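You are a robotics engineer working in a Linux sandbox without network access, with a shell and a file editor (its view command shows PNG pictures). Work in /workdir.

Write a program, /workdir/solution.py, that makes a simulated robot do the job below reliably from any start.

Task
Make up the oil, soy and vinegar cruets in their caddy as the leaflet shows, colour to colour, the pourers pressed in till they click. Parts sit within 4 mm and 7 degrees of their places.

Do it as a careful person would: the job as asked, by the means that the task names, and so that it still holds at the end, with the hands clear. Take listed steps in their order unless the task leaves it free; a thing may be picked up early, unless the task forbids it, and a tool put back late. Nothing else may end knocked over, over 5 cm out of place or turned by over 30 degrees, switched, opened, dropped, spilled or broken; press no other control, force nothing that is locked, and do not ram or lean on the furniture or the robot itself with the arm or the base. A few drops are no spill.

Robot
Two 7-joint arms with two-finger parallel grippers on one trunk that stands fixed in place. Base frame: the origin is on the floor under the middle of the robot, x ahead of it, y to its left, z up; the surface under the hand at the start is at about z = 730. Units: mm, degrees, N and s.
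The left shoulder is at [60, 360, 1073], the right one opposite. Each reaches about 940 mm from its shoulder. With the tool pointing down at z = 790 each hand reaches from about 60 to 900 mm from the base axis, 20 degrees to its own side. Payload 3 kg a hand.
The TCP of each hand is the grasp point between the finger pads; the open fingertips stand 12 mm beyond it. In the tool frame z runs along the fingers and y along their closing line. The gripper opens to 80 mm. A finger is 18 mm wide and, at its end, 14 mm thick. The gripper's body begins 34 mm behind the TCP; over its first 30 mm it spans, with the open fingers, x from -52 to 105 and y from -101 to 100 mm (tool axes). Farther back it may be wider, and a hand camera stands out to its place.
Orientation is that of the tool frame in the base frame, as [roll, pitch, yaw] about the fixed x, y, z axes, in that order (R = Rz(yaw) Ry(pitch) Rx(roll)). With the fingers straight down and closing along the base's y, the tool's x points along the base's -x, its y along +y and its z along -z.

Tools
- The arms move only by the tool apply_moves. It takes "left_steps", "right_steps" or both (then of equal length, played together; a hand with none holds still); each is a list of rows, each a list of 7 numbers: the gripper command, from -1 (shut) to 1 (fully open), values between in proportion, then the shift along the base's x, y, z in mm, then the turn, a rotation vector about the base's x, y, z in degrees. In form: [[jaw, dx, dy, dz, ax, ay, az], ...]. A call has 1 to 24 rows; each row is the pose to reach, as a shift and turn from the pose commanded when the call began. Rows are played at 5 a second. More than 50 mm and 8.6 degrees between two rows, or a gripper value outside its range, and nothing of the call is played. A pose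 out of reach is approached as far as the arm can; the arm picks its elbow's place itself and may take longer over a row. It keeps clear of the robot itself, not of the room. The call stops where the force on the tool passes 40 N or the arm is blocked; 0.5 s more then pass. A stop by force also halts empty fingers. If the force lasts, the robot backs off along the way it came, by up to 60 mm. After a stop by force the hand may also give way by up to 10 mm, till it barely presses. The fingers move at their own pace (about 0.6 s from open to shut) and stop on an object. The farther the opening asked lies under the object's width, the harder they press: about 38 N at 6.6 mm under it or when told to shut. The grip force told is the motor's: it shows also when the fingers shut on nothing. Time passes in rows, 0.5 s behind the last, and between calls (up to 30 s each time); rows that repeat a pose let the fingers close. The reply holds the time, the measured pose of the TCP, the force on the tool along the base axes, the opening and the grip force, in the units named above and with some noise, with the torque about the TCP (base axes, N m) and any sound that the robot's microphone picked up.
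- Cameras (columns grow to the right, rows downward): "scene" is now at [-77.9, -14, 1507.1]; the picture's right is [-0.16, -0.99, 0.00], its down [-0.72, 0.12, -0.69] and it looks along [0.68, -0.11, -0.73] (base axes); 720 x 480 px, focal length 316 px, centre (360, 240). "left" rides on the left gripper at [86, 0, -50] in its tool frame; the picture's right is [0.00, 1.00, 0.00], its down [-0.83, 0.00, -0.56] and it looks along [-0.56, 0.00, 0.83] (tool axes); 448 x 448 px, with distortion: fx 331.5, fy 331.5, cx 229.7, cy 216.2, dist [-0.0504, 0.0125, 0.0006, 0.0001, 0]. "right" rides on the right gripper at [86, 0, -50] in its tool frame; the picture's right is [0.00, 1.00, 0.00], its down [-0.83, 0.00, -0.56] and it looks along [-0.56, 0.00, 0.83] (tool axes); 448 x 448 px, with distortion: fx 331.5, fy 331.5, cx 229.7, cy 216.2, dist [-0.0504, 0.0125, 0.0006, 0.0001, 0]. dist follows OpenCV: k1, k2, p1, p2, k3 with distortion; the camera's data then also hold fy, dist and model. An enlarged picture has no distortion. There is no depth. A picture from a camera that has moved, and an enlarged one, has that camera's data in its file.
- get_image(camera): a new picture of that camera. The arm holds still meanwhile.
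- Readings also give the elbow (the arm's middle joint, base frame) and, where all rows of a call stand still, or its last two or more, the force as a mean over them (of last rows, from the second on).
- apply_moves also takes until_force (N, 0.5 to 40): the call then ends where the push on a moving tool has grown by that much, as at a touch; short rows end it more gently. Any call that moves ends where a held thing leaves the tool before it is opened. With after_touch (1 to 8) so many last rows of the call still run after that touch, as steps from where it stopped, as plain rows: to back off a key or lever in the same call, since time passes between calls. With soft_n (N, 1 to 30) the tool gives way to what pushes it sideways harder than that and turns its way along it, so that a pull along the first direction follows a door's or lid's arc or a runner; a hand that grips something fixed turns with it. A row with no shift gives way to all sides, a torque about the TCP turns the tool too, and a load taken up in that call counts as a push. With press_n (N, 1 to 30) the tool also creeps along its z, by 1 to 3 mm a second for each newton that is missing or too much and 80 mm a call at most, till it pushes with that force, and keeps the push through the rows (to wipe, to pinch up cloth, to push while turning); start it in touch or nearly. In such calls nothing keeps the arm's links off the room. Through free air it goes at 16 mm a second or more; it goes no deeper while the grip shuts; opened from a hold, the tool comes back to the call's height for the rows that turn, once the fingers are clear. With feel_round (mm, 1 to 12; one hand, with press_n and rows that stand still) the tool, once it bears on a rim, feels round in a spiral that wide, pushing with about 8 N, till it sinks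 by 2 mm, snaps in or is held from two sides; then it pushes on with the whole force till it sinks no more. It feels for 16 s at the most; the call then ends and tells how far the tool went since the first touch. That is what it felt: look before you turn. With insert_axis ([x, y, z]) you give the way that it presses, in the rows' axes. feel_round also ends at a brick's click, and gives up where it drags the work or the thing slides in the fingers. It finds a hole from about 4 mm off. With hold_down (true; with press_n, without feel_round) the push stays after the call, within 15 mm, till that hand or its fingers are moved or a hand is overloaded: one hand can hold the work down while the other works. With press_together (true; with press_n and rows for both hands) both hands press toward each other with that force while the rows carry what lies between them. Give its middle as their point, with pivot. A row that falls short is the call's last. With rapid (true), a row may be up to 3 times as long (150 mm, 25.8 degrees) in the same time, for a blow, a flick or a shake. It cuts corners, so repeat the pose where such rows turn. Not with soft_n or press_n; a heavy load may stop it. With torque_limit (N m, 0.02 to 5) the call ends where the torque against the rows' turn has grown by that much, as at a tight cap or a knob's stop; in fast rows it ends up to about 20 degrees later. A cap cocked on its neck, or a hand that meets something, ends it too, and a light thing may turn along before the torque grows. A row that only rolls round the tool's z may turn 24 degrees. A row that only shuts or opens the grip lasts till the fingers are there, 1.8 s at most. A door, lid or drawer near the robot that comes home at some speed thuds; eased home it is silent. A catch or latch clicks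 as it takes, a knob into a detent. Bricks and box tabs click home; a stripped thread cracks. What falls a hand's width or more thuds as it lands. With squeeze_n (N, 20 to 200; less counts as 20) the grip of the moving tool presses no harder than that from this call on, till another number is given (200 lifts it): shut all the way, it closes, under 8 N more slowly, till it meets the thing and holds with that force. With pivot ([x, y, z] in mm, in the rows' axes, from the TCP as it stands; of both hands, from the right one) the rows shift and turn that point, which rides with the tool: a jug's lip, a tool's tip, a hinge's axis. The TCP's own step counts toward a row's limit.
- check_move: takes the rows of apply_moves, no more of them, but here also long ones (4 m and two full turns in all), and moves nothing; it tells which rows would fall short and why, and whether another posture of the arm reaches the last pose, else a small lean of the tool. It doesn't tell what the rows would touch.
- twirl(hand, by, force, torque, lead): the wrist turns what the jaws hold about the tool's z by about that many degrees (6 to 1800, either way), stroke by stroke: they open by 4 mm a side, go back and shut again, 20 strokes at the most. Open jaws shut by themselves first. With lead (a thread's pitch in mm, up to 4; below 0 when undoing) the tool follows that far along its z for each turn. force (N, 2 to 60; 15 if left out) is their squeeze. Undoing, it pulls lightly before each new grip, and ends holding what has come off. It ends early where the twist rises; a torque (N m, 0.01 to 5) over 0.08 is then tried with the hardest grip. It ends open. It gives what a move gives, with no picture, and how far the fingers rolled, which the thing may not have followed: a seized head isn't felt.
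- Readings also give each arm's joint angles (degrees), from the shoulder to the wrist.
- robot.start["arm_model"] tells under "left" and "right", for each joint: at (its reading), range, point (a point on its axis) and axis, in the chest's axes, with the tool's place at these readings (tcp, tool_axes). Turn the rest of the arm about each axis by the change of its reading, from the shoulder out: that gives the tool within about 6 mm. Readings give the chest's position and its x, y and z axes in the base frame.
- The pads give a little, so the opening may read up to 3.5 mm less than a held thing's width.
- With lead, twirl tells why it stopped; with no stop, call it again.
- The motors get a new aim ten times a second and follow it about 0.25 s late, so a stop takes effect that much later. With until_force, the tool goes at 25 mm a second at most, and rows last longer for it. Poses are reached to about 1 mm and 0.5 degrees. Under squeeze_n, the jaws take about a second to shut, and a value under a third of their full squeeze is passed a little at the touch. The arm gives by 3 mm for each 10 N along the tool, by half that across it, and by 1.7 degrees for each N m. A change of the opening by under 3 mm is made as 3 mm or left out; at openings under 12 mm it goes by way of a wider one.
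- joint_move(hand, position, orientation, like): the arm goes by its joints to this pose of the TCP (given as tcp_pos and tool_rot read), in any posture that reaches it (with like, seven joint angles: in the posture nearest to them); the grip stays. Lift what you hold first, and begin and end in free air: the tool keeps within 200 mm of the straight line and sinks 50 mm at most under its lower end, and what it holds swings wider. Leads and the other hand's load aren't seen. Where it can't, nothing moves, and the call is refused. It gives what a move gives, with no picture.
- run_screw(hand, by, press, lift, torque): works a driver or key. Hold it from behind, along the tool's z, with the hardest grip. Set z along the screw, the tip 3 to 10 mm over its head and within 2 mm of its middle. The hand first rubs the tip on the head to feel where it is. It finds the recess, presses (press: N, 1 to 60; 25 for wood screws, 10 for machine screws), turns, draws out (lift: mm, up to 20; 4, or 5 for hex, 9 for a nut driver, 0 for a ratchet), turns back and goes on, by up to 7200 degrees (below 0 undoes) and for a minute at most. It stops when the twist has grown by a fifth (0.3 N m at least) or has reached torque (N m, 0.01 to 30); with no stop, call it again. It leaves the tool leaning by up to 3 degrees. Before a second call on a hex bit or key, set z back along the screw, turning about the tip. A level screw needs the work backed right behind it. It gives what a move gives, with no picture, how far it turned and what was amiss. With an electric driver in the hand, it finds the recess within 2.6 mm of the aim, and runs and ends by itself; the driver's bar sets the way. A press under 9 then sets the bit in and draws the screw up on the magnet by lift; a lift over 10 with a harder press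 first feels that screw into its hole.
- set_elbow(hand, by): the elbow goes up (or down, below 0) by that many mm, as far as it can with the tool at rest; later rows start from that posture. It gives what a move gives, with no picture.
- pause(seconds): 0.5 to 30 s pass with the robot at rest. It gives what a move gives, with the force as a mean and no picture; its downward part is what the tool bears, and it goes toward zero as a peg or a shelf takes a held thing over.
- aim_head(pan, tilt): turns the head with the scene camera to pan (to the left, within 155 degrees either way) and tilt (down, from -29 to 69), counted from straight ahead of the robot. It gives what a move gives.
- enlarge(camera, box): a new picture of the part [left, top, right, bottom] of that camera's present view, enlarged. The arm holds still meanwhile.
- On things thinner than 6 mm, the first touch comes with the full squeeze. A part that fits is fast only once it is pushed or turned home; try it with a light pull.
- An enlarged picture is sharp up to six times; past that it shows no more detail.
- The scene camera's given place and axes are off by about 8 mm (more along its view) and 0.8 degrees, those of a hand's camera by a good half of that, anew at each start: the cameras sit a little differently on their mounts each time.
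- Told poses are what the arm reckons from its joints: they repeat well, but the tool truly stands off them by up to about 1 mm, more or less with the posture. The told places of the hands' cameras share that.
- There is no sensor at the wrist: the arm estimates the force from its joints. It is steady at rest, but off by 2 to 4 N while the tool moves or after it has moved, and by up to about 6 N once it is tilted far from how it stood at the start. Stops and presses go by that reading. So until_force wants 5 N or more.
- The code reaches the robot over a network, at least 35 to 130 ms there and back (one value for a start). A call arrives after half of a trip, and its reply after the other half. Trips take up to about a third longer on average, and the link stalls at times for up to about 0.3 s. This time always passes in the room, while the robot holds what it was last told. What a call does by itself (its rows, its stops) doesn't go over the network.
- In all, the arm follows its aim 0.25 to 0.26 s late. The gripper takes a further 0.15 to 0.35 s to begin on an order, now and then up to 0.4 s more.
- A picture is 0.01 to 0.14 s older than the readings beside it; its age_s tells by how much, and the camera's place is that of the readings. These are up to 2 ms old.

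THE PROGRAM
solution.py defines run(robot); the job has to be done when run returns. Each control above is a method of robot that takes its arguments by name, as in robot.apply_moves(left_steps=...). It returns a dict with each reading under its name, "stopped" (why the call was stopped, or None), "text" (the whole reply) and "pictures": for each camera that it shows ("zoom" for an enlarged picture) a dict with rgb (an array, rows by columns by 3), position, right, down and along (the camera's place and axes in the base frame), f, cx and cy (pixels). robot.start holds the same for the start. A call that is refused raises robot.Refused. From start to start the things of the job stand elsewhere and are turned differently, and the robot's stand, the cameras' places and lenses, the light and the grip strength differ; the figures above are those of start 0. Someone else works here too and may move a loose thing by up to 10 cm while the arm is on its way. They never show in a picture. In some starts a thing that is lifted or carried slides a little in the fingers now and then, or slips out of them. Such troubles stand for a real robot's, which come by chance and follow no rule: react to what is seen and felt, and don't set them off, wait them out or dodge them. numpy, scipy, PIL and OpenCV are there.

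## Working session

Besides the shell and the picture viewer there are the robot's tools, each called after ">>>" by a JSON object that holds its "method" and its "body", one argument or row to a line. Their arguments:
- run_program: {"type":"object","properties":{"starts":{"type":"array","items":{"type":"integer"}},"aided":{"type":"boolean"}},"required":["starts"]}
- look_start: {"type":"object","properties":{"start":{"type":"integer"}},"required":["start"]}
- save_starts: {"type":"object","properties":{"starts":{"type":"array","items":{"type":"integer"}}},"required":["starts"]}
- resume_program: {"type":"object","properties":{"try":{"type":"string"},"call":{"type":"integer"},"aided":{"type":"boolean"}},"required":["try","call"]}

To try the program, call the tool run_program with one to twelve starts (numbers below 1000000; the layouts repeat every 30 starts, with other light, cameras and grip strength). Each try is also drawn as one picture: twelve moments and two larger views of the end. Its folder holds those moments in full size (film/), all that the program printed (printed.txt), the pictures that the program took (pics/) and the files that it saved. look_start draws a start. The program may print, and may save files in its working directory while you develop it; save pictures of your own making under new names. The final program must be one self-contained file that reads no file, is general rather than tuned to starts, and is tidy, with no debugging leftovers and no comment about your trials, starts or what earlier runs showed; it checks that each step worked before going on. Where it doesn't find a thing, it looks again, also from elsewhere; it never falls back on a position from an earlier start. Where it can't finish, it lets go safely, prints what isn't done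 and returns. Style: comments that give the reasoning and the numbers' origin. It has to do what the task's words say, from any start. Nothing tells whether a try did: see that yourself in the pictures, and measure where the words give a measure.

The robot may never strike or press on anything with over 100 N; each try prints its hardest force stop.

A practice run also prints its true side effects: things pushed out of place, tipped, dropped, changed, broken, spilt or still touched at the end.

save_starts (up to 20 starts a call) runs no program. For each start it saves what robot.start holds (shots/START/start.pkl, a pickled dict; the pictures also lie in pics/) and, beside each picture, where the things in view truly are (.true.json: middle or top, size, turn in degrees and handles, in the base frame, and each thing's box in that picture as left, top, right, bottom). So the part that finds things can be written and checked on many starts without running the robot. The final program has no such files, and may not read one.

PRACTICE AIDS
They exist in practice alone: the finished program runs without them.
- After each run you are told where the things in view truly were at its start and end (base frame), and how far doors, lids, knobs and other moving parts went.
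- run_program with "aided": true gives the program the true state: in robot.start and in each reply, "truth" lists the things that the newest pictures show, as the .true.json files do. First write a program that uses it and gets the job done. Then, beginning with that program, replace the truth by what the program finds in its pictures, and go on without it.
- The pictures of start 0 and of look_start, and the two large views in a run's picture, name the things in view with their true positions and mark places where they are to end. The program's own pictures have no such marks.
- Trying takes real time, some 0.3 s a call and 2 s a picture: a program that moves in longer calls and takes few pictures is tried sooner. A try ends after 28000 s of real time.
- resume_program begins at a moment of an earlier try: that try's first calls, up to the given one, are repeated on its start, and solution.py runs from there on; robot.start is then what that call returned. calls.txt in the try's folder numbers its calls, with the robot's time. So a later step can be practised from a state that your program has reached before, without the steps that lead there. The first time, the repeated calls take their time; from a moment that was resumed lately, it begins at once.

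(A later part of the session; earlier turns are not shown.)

>>> {"method": "run_program", "body": {
  "starts": [12,14,8,22,28,11]
}}

```text
start 12: the program ran to its end; ended at 1604 s after 978 calls; force stops 0; side effects: none; picture: runs/024_start12/film.png
truly, at the start (base frame, mm): oil cruet middle [682.0, 357.0, 812.0], turned -143.0 degrees; drip ring middle [544.0, 24.0, 748.0], turned 60.0 degrees; dust cap middle [862.0, 108.0, 738.0], turned 93.0 degrees; soy cruet middle [784.0, 279.0, 812.0], turned -19.0 degrees; drip ring middle [508.0, -238.0, 748.0], turned -165.0 degrees; dust cap middle [769.0, -287.0, 757.0], turned -76.0 degrees; vinegar cruet middle [517.0, -56.0, 812.0], turned 81.0 degrees; drip ring middle [575.0, -278.0, 748.0], turned -54.0 degrees; dust cap middle [764.0, -323.0, 757.0], turned 93.0 degrees; pourer middle [793.0, 105.0, 758.0], turned 74.0 degrees; pourer middle [758.0, -205.0, 758.0], turned 82.0 degrees; pourer middle [655.0, -316.0, 758.0], turned 142.0 degrees; green tray middle [423.0, -735.0, 745.0], turned -90.0 degrees
truly, at the end (base frame, mm): oil cruet middle [652.0, 118.0, 826.0], turned -159.0 degrees; drip ring middle [653.0, 118.0, 882.0], turned 66.0 degrees; dust cap middle [862.0, 108.0, 738.0], turned 93.0 degrees; soy cruet middle [652.0, 31.0, 826.0], turned -47.0 degrees; drip ring middle [652.0, 30.0, 882.0], turned -167.0 degrees; dust cap middle [652.0, 119.0, 933.0], turned 42.0 degrees; vinegar cruet middle [652.0, -58.0, 826.0], turned 80.0 degrees; drip ring middle [653.0, -58.0, 882.0], turned -36.0 degrees; dust cap middle [653.0, 31.0, 933.0], turned 124.0 degrees; pourer middle [652.0, 118.0, 911.0], turned -52.0 degrees; pourer middle [652.0, 31.0, 911.0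], turned 111.0 degrees; pourer middle [652.0, -58.0, 911.0], turned -131.0 degrees; green tray middle [423.0, -735.0, 745.0], turned -90.0 degrees
 gauge 0.95 [-0.08  0.16 -0.16] 0.2
  DBG gauge 0.94 [-0.04  0.65 -0.04] 0.1
  DBG aim 0.76 [-0.66  0.19  0.  ]
  DBG in (0, 0) False height 124.7
  DBG press 14 0.7 snap
  DBG after 0.60 [-0.45  0.12  0.48] tilt 1.1
  DBG flip 0.92 0.846 [0. 0. 1.] 0.92 0.267 [-0. -0. -1.]
  DBG inspect black cap 0.92 [437.94  83.03 745.51] [0. 0. 1.] moved [0.38 3.03 0.01]
  DBG found black cap 0.39 [252.  73. 742.] tilt 90
DBG black cap: seat right cost 0.8 (22, 17, 0, 14.4, 0) 33.0 lean 0 [437.94  83.03 754.01  -0.     0.    45.  ]
  DBG hover 0.93 [ 0.31 -0.9  -0.01]
  DBG width 15.9 4.2 17
  DBG gauge 0.86 [0.   0.43 0.14] 0.0
  DBG gauge 0.88 [-0.06 -0.12 -0.12] 0.0
  DBG aim 0.64 [-0.79 -0.43  0.05]
  DBG spread 0.9 5.5 height 57.3
  DBG gauge 1.00 [-0.03  0.31 -0.07] 0.0
  DBG in (0, 0) False height 57.3
  DBG press 14 0.3 None
  DBG after 0.99 [-0.15  0.45  0.52] tilt 0.7
  DBG flip 0.92 0.746 [ 0. -0.  1.] 0.92 0.144 [ 0. -0. -1.]
  DBG inspect black cap 0.92 [ 763.48 -322.26  757.5 ] [ 0. -0.  1.] moved [0.2  0.95 0.01]
  DBG found black cap 0.29 [ 878. -499.  754.] tilt 90
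DBG black cap: seat right cost 0.2 (22, 17, 0, 14.4, 0) 33.0 lean 0 [ 763.48 -322.26  766.      0.      0.      0.  ]
  DBG hover 0.98 [-0.31  0.14  0.01]
  DBG width 15.7 4.6 17
  DBG gauge 0.76 [-0.01  0.66  0.06] 0.0
  DBG gauge 0.76 [-0.06 -0.21 -0.18] 0.0
  DBG aim 0.68 [ 0.38 -0.6   0.02]
  DBG spread 1.1 2.7 height 57.9
  DBG press 14 0.5 None
  DBG after 0.85 [0.21 0.4  0.88] tilt 1.1
  DBG found black cap 0.48 [682. -98. 750.] tilt 90
  DBG found black cap 0.76 [863. 108. 738.] tilt 90
  DBG flip 0.74 0.379 [ 1.   0.1 -0. ] 0.76 0.386 [-1.  -0.1  0. ]
  DBG flip 0.48 0.350 [-1. -0.  0.] 0.47 0.335 [ 1.   0.1 -0. ]
  DBG inspect black cap 0.48 [860.43 109.4  738.47] [-1.   -0.05  0.  ] moved [-0.2   1.24  0.03]
  DBG found black cap 0.51 [861. 110. 738.] tilt 90
Setback: the black cap is not where it was seen
  DBG found black cap 0.66 [863. 109. 738.] tilt 90
  DBG found black cap 0.74 [864. 108. 738.] tilt 90
  DBG found black cap 0.77 [863. 109. 738.] tilt 90
  DBG found black cap 0.66 [865. 108. 734.] tilt 90
  DBG found black cap 0.76 [863. 109. 738.] tilt 90
  DBG found black cap 0.73 [864. 109. 738.] tilt 90
  DBG found black cap 0.68 [864. 108. 738.] tilt 90
  DBG found black cap 0.74 [864. 109. 738.] tilt 90
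  DBG found black cap 0.73 [863. 109. 738.] tilt 90
  DBG found black cap 0.65 [866. 108. 734.] tilt 90
Not done: the cap of the blue set is not in its place.
cpu 204 s

start 14: the program ran to its end; ended at 1274 s after 729 calls; force stops 0; side effects: none; picture: runs/024_start14/film.png
truly, at the start (base frame, mm): oil cruet middle [743.0, 273.0, 812.0], turned 96.0 degrees; drip ring middle [523.0, -43.0, 748.0], turned -55.0 degrees; dust cap middle [812.0, -93.0, 757.0], turned -17.0 degrees; soy cruet middle [840.0, 368.0, 812.0], turned -139.0 degrees; drip ring middle [548.0, -272.0, 748.0], turned 115.0 degrees; dust cap middle [704.0, -441.0, 738.0], turned 0.0 degrees; vinegar cruet middle [505.0, 131.0, 812.0], turned -26.0 degrees; drip ring middle [518.0, -356.0, 748.0], turned 114.0 degrees; dust cap middle [810.0, -437.0, 745.0], turned 179.0 degrees; pourer middle [770.0, -122.0, 759.0], turned -26.0 degrees; pourer middle [705.0, -329.0, 759.0], turned -92.0 degrees; pourer middle [790.0, -354.0, 758.0], turned -88.0 degrees; bottle caddy middle [653.0, -20.0, 762.0], turned -90.0 degrees; long bamboo board middle [673.0, -20.0, 745.0], turned -90.0 degrees
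truly, at the end (base frame, mm): oil cruet middle [654.0, 68.0, 826.0], turned 67.0 degrees; drip ring middle [654.0, 69.0, 882.0], turned -46.0 degrees; dust cap middle [654.0, 68.0, 933.0], turned -166.0 degrees; soy cruet middle [653.0, -20.0, 826.0], turned -168.0 degrees; drip ring middle [653.0, -21.0, 882.0], turned 132.0 degrees; dust cap middle [654.0, -108.0, 933.0], turned 67.0 degrees; vinegar cruet middle [654.0, -108.0, 826.0], turned -40.0 degrees; drip ring middle [654.0, -108.0, 882.0], turned 133.0 degrees; dust cap middle [653.0, -20.0, 933.0], turned -154.0 degrees; pourer middle [654.0, 68.0, 911.0], turned -87.0 degrees; pourer middle [653.0, -20.0, 911.0], turned 37.0 degrees; pourer middle [654.0, -108.0, 911.0], turned 43.0 degrees; green tray middle [423.0, -785.0, 745.0], turned -90.0 degrees
6 -0.28]
  DBG flip 0.96 0.540 [-0.  0.  1.] 0.96 0.093 [ 0. -0. -1.]
  DBG inspect black cap 0.96 [438.57  79.9  745.5 ] [-0.  0.  1.] moved [ 0.68 -0.1  -0.  ]
DBG black cap: seat right cost 0.8 (22, 17, 0, 14.4, 0) 33.0 lean 0 [438.57  79.9  754.    -0.    -0.    45.  ]
  DBG hover 0.95 [-0.35 -0.46  0.02]
  DBG width 14.9 5.5 17
  DBG gauge 0.86 [-0.01  0.16  0.02] 0.0
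  DBG gauge 0.91 [0.01 0.   0.13] 0.0
  DBG aim 0.63 [-0.11 -0.57  0.02]
  DBG spread 1.2 3.1 height 57.5
  DBG gauge 1.00 [-0.02 -0.25 -0.13] 0.0
  DBG in (0, 0) False height 57.6
  DBG press 14 0.5 None
  DBG after 1.00 [0.07 0.54 0.84] tilt 1.2
  DBG flip 0.96 0.757 [-0.  0.  1.] 0.96 0.134 [ 0. -0. -1.]
  DBG inspect black cap 0.96 [437.94   0.05 745.5 ] [-0.  0.  1.] moved [0.05 0.05 0.  ]
DBG black cap: seat right cost 0.8 (22, 17, 0, 14.4, 0) 33.0 lean 0 [437.94   0.05 754.    -0.    -0.    45.  ]
  DBG hover 0.95 [-0.29 -0.14  0.02]
  DBG width 15.6 4.4 17
  DBG gauge 0.87 [-0.07  0.13 -0.24] 0.0
  DBG gauge 0.84 [-0.04 -0.14 -0.09] 0.0
  DBG aim 0.67 [-0.11 -0.36  0.03]
  DBG spread 1.2 5.4 height 59.9
  DBG press 14 16.8 None
  DBG press 22 0.3 None
  DBG after 0.88 [0.24 0.1  0.78] tilt 1.2
  DBG flip 0.88 0.550 [-0.1 -1.   0. ] 0.78 0.458 [ 0.1  1.  -0. ]
  DBG inspect black cap 0.88 [ 703.06 -441.25  738.47] [-0.07 -1.    0.  ] moved [-0.46  0.42 -0.01]
DBG black cap: move right cost 8.9 (25, 17, 0.4, 14.4, 0) 33.0 lean 57 [ 702.31 -451.81  746.74   32.91   -2.35   85.92]
  DBG hover 0.65 [-0.55 -2.16 -0.26]
  DBG width 15.6 4.4 17
  DBG gauge 0.75 [0.08 0.5  0.13] 0.0
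  DBG gauge 1.00 [-2.47  0.48  1.7 ] 0.0
  DBG put [ 437.89 -240.    730.  ] [0. 0. 1.] [ 440.33 -232.7   758.83  -55.18   14.68   75.1 ] False [0.27 0.   0.17]
  DBG flip 0.97 0.789 [0. 0. 1.] 0.97 0.148 [ 0. -0. -1.]
  DBG inspect black cap 0.97 [ 438.34 -241.17  745.51] [0. 0. 1.] moved [ 0.45 -1.17  0.01]
DBG black cap: seat left cost 0.7 (22, 17, 0, 14.4, 0) 33.0 lean 0 [ 438.34 -241.17  754.01   -0.      0.    -60.  ]
  DBG hover 1.00 [-0.54  0.13  0.07]
  DBG width 15.8 4.9 17
  DBG gauge 0.78 [-0.05 -0.41 -0.21] 0.0
  DBG gauge 0.80 [0.02 0.31 0.16] 0.0
  DBG aim 0.64 [-0.13  0.36  0.04]
  DBG spread 1.2 6.7 height 59.5
Setback: the left hand did not get where it was sent (None)
  DBG verify black cap [0.57 0.99 0.99 0.99 0.99 0.99] [ 0.05 -0.59 19.61] tilt 1.6
  DBG press 14 19.4 None
  DBG press 22 0.4 None
  DBG verify black cap [1.   1.   1.   1.   0.82 0.52] [ 0.96 -0.21  0.33] tilt 0.6
cpu 202 s

start 8: the program ran to its end; ended at 965 s after 546 calls; force stops 0; side effects: none; picture: runs/024_start8/film.png
truly, at the start (base frame, mm): oil cruet middle [791.0, 420.0, 812.0], turned -170.0 degrees; drip ring middle [571.0, 134.0, 748.0], turned -127.0 degrees; dust cap middle [800.0, 77.0, 757.0], turned 132.0 degrees; soy cruet middle [753.0, 269.0, 812.0], turned 78.0 degrees; drip ring middle [556.0, -254.0, 748.0], turned -36.0 degrees; dust cap middle [774.0, -212.0, 757.0], turned 114.0 degrees; vinegar cruet middle [647.0, 358.0, 812.0], turned 71.0 degrees; drip ring middle [578.0, -343.0, 748.0], turned -117.0 degrees; dust cap middle [702.0, -388.0, 738.0], turned -180.0 degrees; pourer middle [834.0, -108.0, 759.0], turned -119.0 degrees; pourer middle [708.0, -148.0, 759.0], turned -67.0 degrees; pourer middle [695.0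, -293.0, 759.0], turned 125.0 degrees; bottle caddy middle [703.0, 30.0, 762.0], turned -90.0 degrees; long bamboo board middle [723.0, 30.0, 745.0], turned -90.0 degrees
truly, at the end (base frame, mm): oil cruet middle [704.0, 118.0, 826.0], turned 175.0 degrees; drip ring middle [703.0, 119.0, 882.0], turned -119.0 degrees; dust cap middle [704.0, 118.0, 933.0], turned 43.0 degrees; soy cruet middle [704.0, 31.0, 826.0], turned 48.0 degrees; drip ring middle [704.0, 30.0, 882.0], turned -23.0 degrees; dust cap middle [704.0, 31.0, 933.0], turned 133.0 degrees; vinegar cruet middle [703.0, -58.0, 826.0], turned 42.0 degrees; drip ring middle [703.0, -58.0, 882.0], turned -76.0 degrees; dust cap middle [704.0, -57.0, 933.0], turned -172.0 degrees; pourer middle [704.0, 118.0, 911.0], turned 86.0 degrees; pourer middle [704.0, 31.0, 911.0], turned 44.0 degrees; pourer middle [703.0, -58.0, 911.0], turned 112.0 degrees; green tray middle [473.0, -735.0, 745.0], turned -90.0 degrees
 [-0.72 -0.26  0.22] tilt 0.5
  DBG flip 0.98 0.798 [ 0. -0.  1.] 0.98 0.162 [ 0.  0. -1.]
  DBG inspect black cap 0.98 [487.45  -0.57 745.5 ] [ 0. -0.  1.] moved [-0.74 -0.57  0.  ]
DBG black cap: seat left cost 0.4 (22, 17, 0, 14.4, 0) 33.0 lean 0 [487.45  -0.57 754.     0.     0.   -45.  ]
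  DBG hover 0.97 [0.15 0.79 0.  ]
  DBG width 15.6 3.6 17
  DBG gauge 0.86 [0.01 0.23 0.16] 0.0
  DBG gauge 0.41 [-0.08  0.06 -0.34] 0.0
  DBG aim 0.61 [ 0.12 -0.49  0.03]
  DBG spread 0.8 3.4 height 58.3
  DBG gauge 0.66 [0.   0.34 0.  ] 0.0
  DBG in (0, 0) False height 58.3
  DBG press 14 0.5 None
  DBG after 0.80 [ 0.15 -0.2   0.53] tilt 0.7
  DBG flip 0.99 0.704 [ 0. -0.  1.] 0.99 0.117 [ 0. -0. -1.]
  DBG inspect black cap 0.99 [ 773.28 -210.74  757.5 ] [ 0. -0.  1.] moved [-1.96  0.22 -0.  ]
DBG black cap: seat right cost 0.2 (22, 17, 0, 14.4, 0) 33.0 lean 0 [ 773.28 -210.74  766.      0.      0.     15.  ]
  DBG hover 0.98 [-0.05 -0.39  0.02]
  DBG width 15.6 4.3 17
  DBG gauge 0.96 [0.05 0.44 0.27] 0.0
  DBG gauge 0.93 [-0.02 -0.11 -0.05] 0.0
  DBG aim 0.64 [-0.44 -0.22  0.04]
  DBG spread 0.8 3.9 height 59.0
  DBG press 14 18.2 None
  DBG press 22 -0.1 None
  DBG after 0.90 [ 0.37 -0.19  0.58] tilt 1.4
  DBG flip 0.54 0.228 [-0.  1.  0.] 0.58 0.376 [-0. -1. -0.]
  DBG inspect black cap 0.58 [ 701.92 -386.99  738.46] [-0. -1. -0.] moved [-0.17 -1.5  -0.94]
DBG black cap: move right cost 8.7 (25, 17, 0.4, 14.4, 0) 33.0 lean 57 [ 701.91 -397.58  746.74   33.     -0.01   89.98]
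  DBG hover 0.49 [ 0.26 -1.65 -0.11]
  DBG width 15.6 3.2 17
  DBG gauge 0.97 [ 0.1  -0.03  0.15] 0.0
  DBG gauge 0.64 [-5.05 -0.01  3.23] 0.0
  DBG put [ 438.2 -240.   730. ] [0. 0. 1.] [ 446.43 -237.77  755.85  -14.73   55.17   14.95] False [0.37 0.47 0.05]
  DBG flip 0.98 0.591 [ 0. -0.  1.] 0.98 0.119 [ 0. -0. -1.]
  DBG inspect black cap 0.98 [ 437.9  -239.09  745.5 ] [ 0. -0.  1.] moved [-0.29  0.91  0.  ]
DBG black cap: seat left cost 0.6 (22, 17, 0, 14.4, 0) 33.0 lean 0 [ 437.9  -239.09  754.      0.      0.    -60.  ]
  DBG hover 0.98 [ 0.03  0.3  -0.01]
  DBG width 15.6 3.7 17
  DBG gauge 0.91 [-0.    0.23  0.12] 0.0
  DBG gauge 0.59 [-0.02 -0.05 -0.09] 0.0
  DBG aim 0.62 [-0.82 -0.34  0.04]
  DBG spread 1.0 4.6 height 61.5
Setback: the left hand did not get where it was sent (None)
  DBG verify black cap [0.41 0.41 0.91 0.91 0.91 0.91] [ 0.37  0.36 19.9 ] tilt 1.1
  DBG press 14 -0.1 None
  DBG verify black cap [0.96 0.96 0.96 0.96 0.72 0.5 ] [1.11 0.89 0.19] tilt 0.3
cpu 153 s

start 22: the program ran to its end; ended at 1038 s after 574 calls; force stops 0; side effects: none; picture: runs/024_start22/film.png
truly, at the start (base frame, mm): oil cruet middle [687.0, 188.0, 812.0], turned 73.0 degrees; drip ring middle [520.0, -98.0, 748.0], turned -31.0 degrees; dust cap middle [751.0, -52.0, 757.0], turned 96.0 degrees; soy cruet middle [823.0, 128.0, 812.0], turned -98.0 degrees; drip ring middle [588.0, -390.0, 748.0], turned -90.0 degrees; dust cap middle [643.0, -369.0, 757.0], turned 78.0 degrees; vinegar cruet middle [556.0, 152.0, 812.0], turned 91.0 degrees; drip ring middle [514.0, -518.0, 746.0], turned -60.0 degrees; dust cap middle [764.0, -545.0, 738.0], turned 4.0 degrees; pourer middle [735.0, -161.0, 758.0], turned 121.0 degrees;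 pourer middle [737.0, -382.0, 758.0], turned 175.0 degrees; pourer middle [705.0, -508.0, 758.0], turned 166.0 degrees; bottle caddy middle [653.0, -120.0, 762.0], turned -90.0 degrees; long bamboo board middle [673.0, -120.0, 745.0], turned -90.0 degrees
truly, at the end (base frame, mm): oil cruet middle [653.0, -32.0, 826.0], turned 58.0 degrees; drip ring middle [653.0, -32.0, 882.0], turned -38.0 degrees; dust cap middle [654.0, -32.0, 933.0], turned 97.0 degrees; soy cruet middle [653.0, -120.0, 826.0], turned -128.0 degrees; drip ring middle [653.0, -120.0, 882.0], turned -62.0 degrees; dust cap middle [653.0, -120.0, 933.0], turned 92.0 degrees; vinegar cruet middle [654.0, -208.0, 826.0], turned 61.0 degrees; drip ring middle [653.0, -208.0, 882.0], turned 180.0 degrees; dust cap middle [654.0, -208.0, 933.0], turned 141.0 degrees; pourer middle [653.0, -32.0, 911.0], turned 53.0 degrees; pourer middle [653.0, -120.0, 911.0], turned 52.0 degrees; pourer middle [654.0, -208.0, 911.0], turned 49.0 degrees
6 [-0.26 -0.9  -0.04]
  DBG width 15.1 4.9 17
  DBG gauge 0.73 [-0.02  0.17 -0.07] 0.0
  DBG gauge 0.78 [-0.   -0.24  0.  ] 0.0
  DBG aim 0.62 [ 0.3  -0.85  0.04]
  DBG spread 1.0 4.6 height 59.3
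  DBG gauge 1.00 [ 0.05 -0.11  0.23] 0.0
  DBG in (0, 0) False height 59.0
  DBG press 14 0.3 None
  DBG after 0.90 [0.2  0.24 0.69] tilt 1.2
  DBG flip 0.98 0.835 [ 0. -0.  1.] 0.98 0.156 [ 0. -0. -1.]
  DBG inspect black cap 0.98 [ 642.26 -369.39  757.5 ] [ 0. -0.  1.] moved [0.31 0.1  0.01]
DBG black cap: seat right cost 0.2 (22, 17, 0, 14.4, 0) 33.0 lean 0 [ 642.26 -369.39  766.      0.      0.      0.  ]
  DBG hover 0.95 [-0.07 -0.36 -0.03]
  DBG width 15.2 5.8 17
  DBG gauge 0.77 [ 0.03 -0.44  0.16] 0.0
  DBG gauge 0.76 [-0.03  0.21 -0.14] 0.0
  DBG aim 0.63 [-0.39 -0.49  0.04]
  DBG spread 1.0 5.8 height 57.6
  DBG press 14 0.4 None
  DBG after 0.74 [0.21 0.14 0.54] tilt 0.9
  DBG flip 0.66 0.379 [ 0.1 -1.   0. ] 0.58 0.262 [-0.1  1.  -0. ]
  DBG inspect black cap 0.66 [ 763.11 -546.19  738.45] [ 0.08 -1.    0.  ] moved [ 0.17 -0.13 -0.01]
DBG black cap: move right cost 14.8 (22, 17, 0, 14.4, 0) 33.0 lean 90 [ 763.63 -552.67  747.05   -0.01   -0.    -85.45]
  DBG hover 0.86 [0.54 0.7  0.02]
  DBG width 15.1 4.4 17
  DBG gauge 0.53 [ 0.02 -0.4   0.16] 0.0
  DBG gauge 0.58 [-0.11  0.69  2.52] 0.0
  DBG put [437.13  64.5  738.47] [0. 1. 0.] [437.13  87.06 747.1    0.29   0.    90.  ] False [-0.03  0.14 -0.3 ]
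  DBG flip 0.83 0.364 [0. 1. 0.] 0.79 0.312 [-0. -1. -0.]
  DBG inspect black cap 0.83 [435.92  79.63 738.46] [0.02 1.   0.  ] moved [-1.2  -0.37 -0.01]
DBG black cap: move left cost 9.6 (25, 17, 0.4, 14.4, 0) 33.0 lean 57 [436.12  90.22 746.74 -32.99   0.6  -91.04]
  DBG hover 0.97 [ 0.43  1.39 -0.25]
  DBG width 15.3 5.5 17
  DBG gauge 0.86 [ 0.   -0.3   0.02] 0.0
  DBG gauge 0.43 [-0.06 -0.07 -0.11] 0.0
  DBG put [437.13  80.   730.  ] [0. 0. 1.] [439.52  72.15 756.19  55.19  14.62 -75.16] False [0.88 0.25 0.71]
  DBG flip 0.97 0.583 [ 0. -0.  1.] 0.97 0.101 [-0. -0. -1.]
  DBG inspect black cap 0.97 [437.44  80.11 745.5 ] [ 0. -0.  1.] moved [0.32 0.11 0.  ]
DBG black cap: seat right cost 0.7 (22, 17, 0, 14.4, 0) 33.0 lean 0 [437.44  80.11 754.     0.     0.    45.  ]
  DBG hover 0.96 [-0.16 -0.5   0.  ]
  DBG width 15.3 5.0 17
  DBG gauge 0.73 [-0.07  0.08 -0.29] 0.0
  DBG gauge 0.77 [-0.02 -0.47 -0.07] 0.0
  DBG aim 0.64 [ 0.31 -0.2   0.04]
  DBG spread 1.2 8.1 height 57.8
  DBG press 14 0.4 None
  DBG after 0.75 [0.13 0.18 0.48] tilt 0.7
cpu 174 s

start 28: the program ran to its end; ended at 1546 s after 824 calls; force stops 0; side effects: none; picture: runs/024_start28/film.png
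truly, at the start (base frame, mm): oil cruet middle [684.0, 286.0, 755.0], turned 178.0 degrees; drip ring middle [621.0, -419.0, 748.0], turned -91.0 degrees; dust cap middle [770.0, -243.0, 757.0], turned -41.0 degrees; soy cruet middle [668.0, 86.0, 812.0], turned 160.0 degrees; drip ring middle [541.0, -501.0, 748.0], turned 153.0 degrees; dust cap middle [697.0, -637.0, 738.0], turned 180.0 degrees; vinegar cruet middle [547.0, -184.0, 812.0], turned -47.0 degrees; drip ring middle [528.0, -601.0, 748.0], turned 41.0 degrees; dust cap middle [816.0, -608.0, 757.0], turned -23.0 degrees; pourer middle [838.0, -238.0, 759.0], turned -53.0 degrees; pourer middle [788.0, -555.0, 759.0], turned -104.0 degrees; pourer middle [730.0, -548.0, 759.0], turned 49.0 degrees; bottle caddy middle [653.0, -220.0, 762.0], turned -90.0 degrees; long bamboo board middle [673.0, -220.0, 745.0], turned -90.0 degrees
truly, at the end (base frame, mm): oil cruet middle [654.0, -132.0, 826.0], turned -135.0 degrees; drip ring middle [654.0, -131.0, 882.0], turned -99.0 degrees; dust cap middle [654.0, -132.0, 933.0], turned -14.0 degrees; soy cruet middle [654.0, -220.0, 826.0], turned 145.0 degrees; drip ring middle [654.0, -220.0, 882.0], turned 177.0 degrees; dust cap middle [655.0, -307.0, 933.0], turned 121.0 degrees; vinegar cruet middle [654.0, -308.0, 826.0], turned -63.0 degrees; drip ring middle [655.0, -307.0, 882.0], turned 86.0 degrees; dust cap middle [654.0, -219.0, 933.0], turned 177.0 degrees; pourer middle [654.0, -132.0, 911.0], turned 119.0 degrees; pourer middle [654.0, -220.0, 911.0], turned -47.0 degrees; pourer middle [654.0, -308.0, 911.0], turned 151.0 degrees
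 0.1
  DBG aim 0.66 [-0.41 -1.04  0.01]
  DBG in (0, 0) True height 124.6
  DBG press 14 1.5 None
  DBG press 22 0.5 snap
  DBG after 0.63 [-0.25 -0.05  1.09] tilt 1.1
  DBG flip 0.98 0.578 [-0. -0.  1.] 0.98 0.101 [ 0.  0. -1.]
  DBG inspect black cap 0.98 [ 440.75 -160.19  745.5 ] [-0. -0.  1.] moved [ 0.41 -0.19 -0.  ]
DBG black cap: seat left cost 0.8 (22, 17, 0, 14.4, 0) 33.0 lean 0 [ 440.75 -160.19  754.      0.     -0.    -60.  ]
  DBG hover 1.00 [ 0.57  0.78 -0.02]
  DBG width 14.8 4.5 17
  DBG gauge 0.70 [0.   0.34 0.05] 0.0
  DBG gauge 0.62 [-0.03 -0.16 -0.09] 0.0
  DBG aim 0.54 [1.43 0.95 0.04]
  DBG spread 1.5 5.0 height 58.4
  DBG gauge 0.74 [ 0.03 -0.06  0.12] 0.0
  DBG in (0, 0) False height 58.2
  DBG press 14 0.4 None
  DBG after 0.99 [ 0.04 -0.26  0.37] tilt 0.6
  DBG flip 0.98 0.813 [-0. -0.  1.] 0.98 0.162 [ 0. -0. -1.]
  DBG inspect black cap 0.98 [ 441.77 -240.61  745.5 ] [-0. -0.  1.] moved [ 1.44 -0.61 -0.  ]
DBG black cap: seat right cost 2.6 (22, 17, 0, 14.4, 0) 33.0 lean 0 [ 441.77 -240.61  754.      0.     -0.     15.  ]
  DBG hover 0.99 [-0.24 -0.42  0.01]
  DBG width 15.6 5.2 17
  DBG gauge 0.85 [-0.04 -0.61 -0.11] 0.0
  DBG gauge 0.70 [ 0.05 -0.02  0.28] 0.0
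  DBG aim 0.64 [0.11 0.07 0.04]
  DBG spread 1.1 5.6 height 59.4
  DBG press 14 17.5 None
  DBG press 22 1.3 None
  DBG press 30 1.1 None
  DBG after 0.83 [0.22 0.68 1.07] tilt 1.1
  DBG flip 0.53 0.281 [ 0.  1. -0.] 0.62 0.349 [ 0. -1.  0.]
  DBG inspect black cap 0.62 [ 698.12 -638.36  738.46] [ 0.01 -1.    0.  ] moved [-0.89 -1.   -0.01]
DBG black cap: move right cost 9.2 (25, 17, 0.4, 14.4, 0) 33.0 lean 57 [ 698.22 -648.95  746.74   32.99    0.32   90.56]
  DBG hover 0.54 [-0.04 -2.09 -0.24]
  DBG width 15.4 4.1 17
  DBG gauge 0.75 [ 0.02 -0.27  0.04] 0.0
  DBG gauge 0.86 [-5.06 -0.74  3.23] 0.0
  DBG put [ 440.33 -240.    730.  ] [0. 0. 1.] [ 441.67 -232.15  762.05  -55.05   14.77   74.98] False [-0.27  0.45 -1.25]
  DBG flip 0.99 0.823 [-0. -0.  1.] 0.98 0.154 [ 0. -0. -1.]
  DBG inspect black cap 0.99 [ 439.43 -239.95  745.5 ] [-0. -0.  1.] moved [-0.9   0.05 -0.  ]
DBG black cap: seat right cost 2.4 (22, 17, 0, 14.4, 0) 33.0 lean 0 [ 439.43 -239.95  754.      0.     -0.     15.  ]
  DBG hover 0.99 [-0.52 -0.38 -0.  ]
  DBG width 15.4 3.9 17
  DBG gauge 0.79 [-0.   -0.45  0.11] 0.0
  DBG gauge 0.39 [-0.1   0.25  2.64] 0.0
  DBG aim 0.58 [ 0.27 -0.31  0.03]
  DBG spread 0.9 6.3 height 57.5
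  DBG press 14 1.0 None
  DBG after 0.82 [0.27 0.28 0.75] tilt 0.8
cpu 226 s

start 11: the program ran to its end; ended at 1190 s after 649 calls; force stops 0; side effects: none; picture: runs/024_start11/film.png
truly, at the start (base frame, mm): oil cruet middle [938.0, 194.0, 755.0], turned -91.0 degrees; drip ring middle [522.0, -308.0, 748.0], turned -167.0 degrees; dust cap middle [732.0, -223.0, 757.0], turned -127.0 degrees; soy cruet middle [724.0, 274.0, 812.0], turned 62.0 degrees; drip ring middle [531.0, -374.0, 748.0], turned 110.0 degrees; dust cap middle [650.0, -329.0, 757.0], turned -17.0 degrees; vinegar cruet middle [416.0, -276.0, 756.0], turned 90.0 degrees; drip ring middle [553.0, -466.0, 748.0], turned -171.0 degrees; dust cap middle [792.0, -511.0, 757.0], turned -90.0 degrees; pourer middle [744.0, -326.0, 758.0], turned -114.0 degrees; pourer middle [728.0, -395.0, 758.0], turned -124.0 degrees; pourer middle [733.0, -499.0, 758.0], turned 26.0 degrees; bottle caddy middle [653.0, -120.0, 762.0], turned -90.0 degrees; long bamboo board middle [673.0, -120.0, 745.0], turned -90.0 degrees
truly, at the end (base frame, mm): oil cruet middle [653.0, -31.0, 826.0], turned 160.0 degrees; drip ring middle [652.0, -31.0, 882.0], turned -142.0 degrees; dust cap middle [653.0, -30.0, 933.0], turned 98.0 degrees; soy cruet middle [653.0, -119.0, 826.0], turned 16.0 degrees; drip ring middle [654.0, -119.0, 882.0], turned 117.0 degrees; dust cap middle [654.0, -119.0, 933.0], turned -33.0 degrees; vinegar cruet middle [654.0, -208.0, 826.0], turned -123.0 degrees; drip ring middle [654.0, -208.0, 882.0], turned -159.0 degrees; dust cap middle [654.0, -207.0, 933.0], turned -62.0 degrees; pourer middle [653.0, -31.0, 911.0], turned 110.0 degrees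; pourer middle [653.0, -119.0, 911.0], turned 9.0 degrees; pourer middle [654.0, -208.0, 911.0], turned 93.0 degrees
DBG blue pourer: seat right cost 2.2 (43, 8.8, 0, 0, 0) 24.8 lean 0 [ 439.65 -238.36  775.01   -0.     -0.01   15.  ]
  DBG hover 0.76 [-0.37 -0.14  0.06]
  DBG width 9.2 40.8 8.8
  DBG gauge 0.94 [0.05 0.77 0.13] 0.1
  DBG gauge 0.89 [ 0.04 -0.06  0.11] 0.1
  DBG aim 0.70 [ 0.08 -0.78  0.01]
  DBG in (0, 0) False height 124.2
  DBG press 14 1.2 None
  DBG press 22 0.2 snap
  DBG after 0.59 [-0.21 -0.35  1.08] tilt 1.2
  DBG flip 0.95 0.874 [-0.  0.  1.] 0.95 0.351 [ 0.  0. -1.]
  DBG inspect black cap 0.95 [ 732.58 -221.72  757.5 ] [-0.  0.  1.] moved [-0.71  0.13 -0.  ]
DBG black cap: seat right cost 3.2 (22, 17, 0, 14.4, 0) 33.0 lean 0 [ 732.58 -221.72  766.     -0.     -0.    165.  ]
  DBG hover 0.78 [ 0.68  0.06 -0.01]
  DBG width 15.1 4.9 17
  DBG gauge 0.75 [-0.04 -0.64 -0.17] 0.0
  DBG gauge 0.65 [-0.06  1.02 -0.27] 0.0
  DBG aim 0.67 [-0.32 -0.74  0.04]
  DBG spread 1.1 3.3 height 59.6
  DBG gauge 0.87 [-0.04  0.11 -0.32] 0.0
  DBG in (0, 0) True height 59.9
  DBG hangs 9.4 [0.22 0.54]
  DBG press 14 16.8 None
  DBG press 22 0.2 None
  DBG after 0.85 [0.21 0.57 1.38] tilt 1.5
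  DBG flip 0.97 0.651 [-0. -0.  1.] 0.97 0.112 [ 0. -0. -1.]
  DBG inspect black cap 0.97 [ 650.4  -327.43  757.5 ] [-0. -0.  1.] moved [-0.67  0.37 -0.  ]
DBG black cap: seat right cost 0.3 (22, 17, 0, 14.4, 0) 33.0 lean 0 [ 650.4  -327.43  766.      0.     -0.     30.  ]
  DBG hover 0.96 [-0.16 -0.57  0.04]
  DBG width 15.4 6.0 17
  DBG gauge 0.78 [-0.02  0.55 -0.02] 0.0
  DBG gauge 0.76 [ 0.   -0.12  0.07] 0.0
  DBG aim 0.62 [0.16 0.14 0.03]
  DBG spread 1.3 7.5 height 59.2
  DBG press 14 17.1 None
  DBG press 22 0.6 None
  DBG after 0.71 [0.32 0.07 0.76] tilt 1.1
  DBG flip 0.00 0.000 [0. 0. 1.] 0.00 0.000 [ 0.  0. -1.]
  DBG inspect black cap 0.00 [ 793.25 -510.33  757.5 ] [0. 0. 1.] moved [-0.05 -0.18 -0.  ]
  DBG found black cap 0.76 [ 820. -459.  758.] tilt 0
  DBG flip 0.90 0.790 [0. 0. 1.] 0.90 0.500 [ 0. -0. -1.]
  DBG flip 0.88 0.808 [-0. -0.  1.] 0.89 0.167 [ 0. -0. -1.]
  DBG inspect black cap 0.88 [ 819.38 -458.1   757.5 ] [-0. -0.  1.] moved [-0.2  -0.1   0.01]
DBG black cap: seat right cost 0.1 (22, 17, 0, 14.4, 0) 33.0 lean 0 [ 819.38 -458.1   766.      0.     -0.     -0.  ]
  DBG hover 0.89 [-0.21 -0.21  0.04]
  DBG width 15.4 5.3 17
  DBG gauge 0.54 [-0.    0.43 -0.02] 0.0
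  DBG gauge 0.53 [-0.06  0.17 -0.34] 0.0
  DBG aim 0.59 [-0.16 -0.22  0.03]
  DBG spread 1.1 4.9 height 58.1
  DBG press 14 0.5 None
  DBG after 0.72 [0.   0.8  1.12] tilt 0.6
cpu 184 s
```

```bash
cd /workdir && wc -l dev/src/*.py && ls runs | tail -20
```

```text
  169 dev/src/a_shapes.py
  225 dev/src/b_view.py
  181 dev/src/c_find.py
  154 dev/src/d_body.py
  151 dev/src/e_hand.py
  124 dev/src/f_bench.py
  132 dev/src/g_plan.py
  544 dev/src/h_job.py
 1680 total
014_start0
015_start0
016_start0
017_start0
018_start0
019_start0
020_start0
021_start0
022_start10
022_start11
022_start12
022_start7
023_start0
023_start12
024_start11
024_start12
024_start14
024_start22
024_start28
024_start8
```

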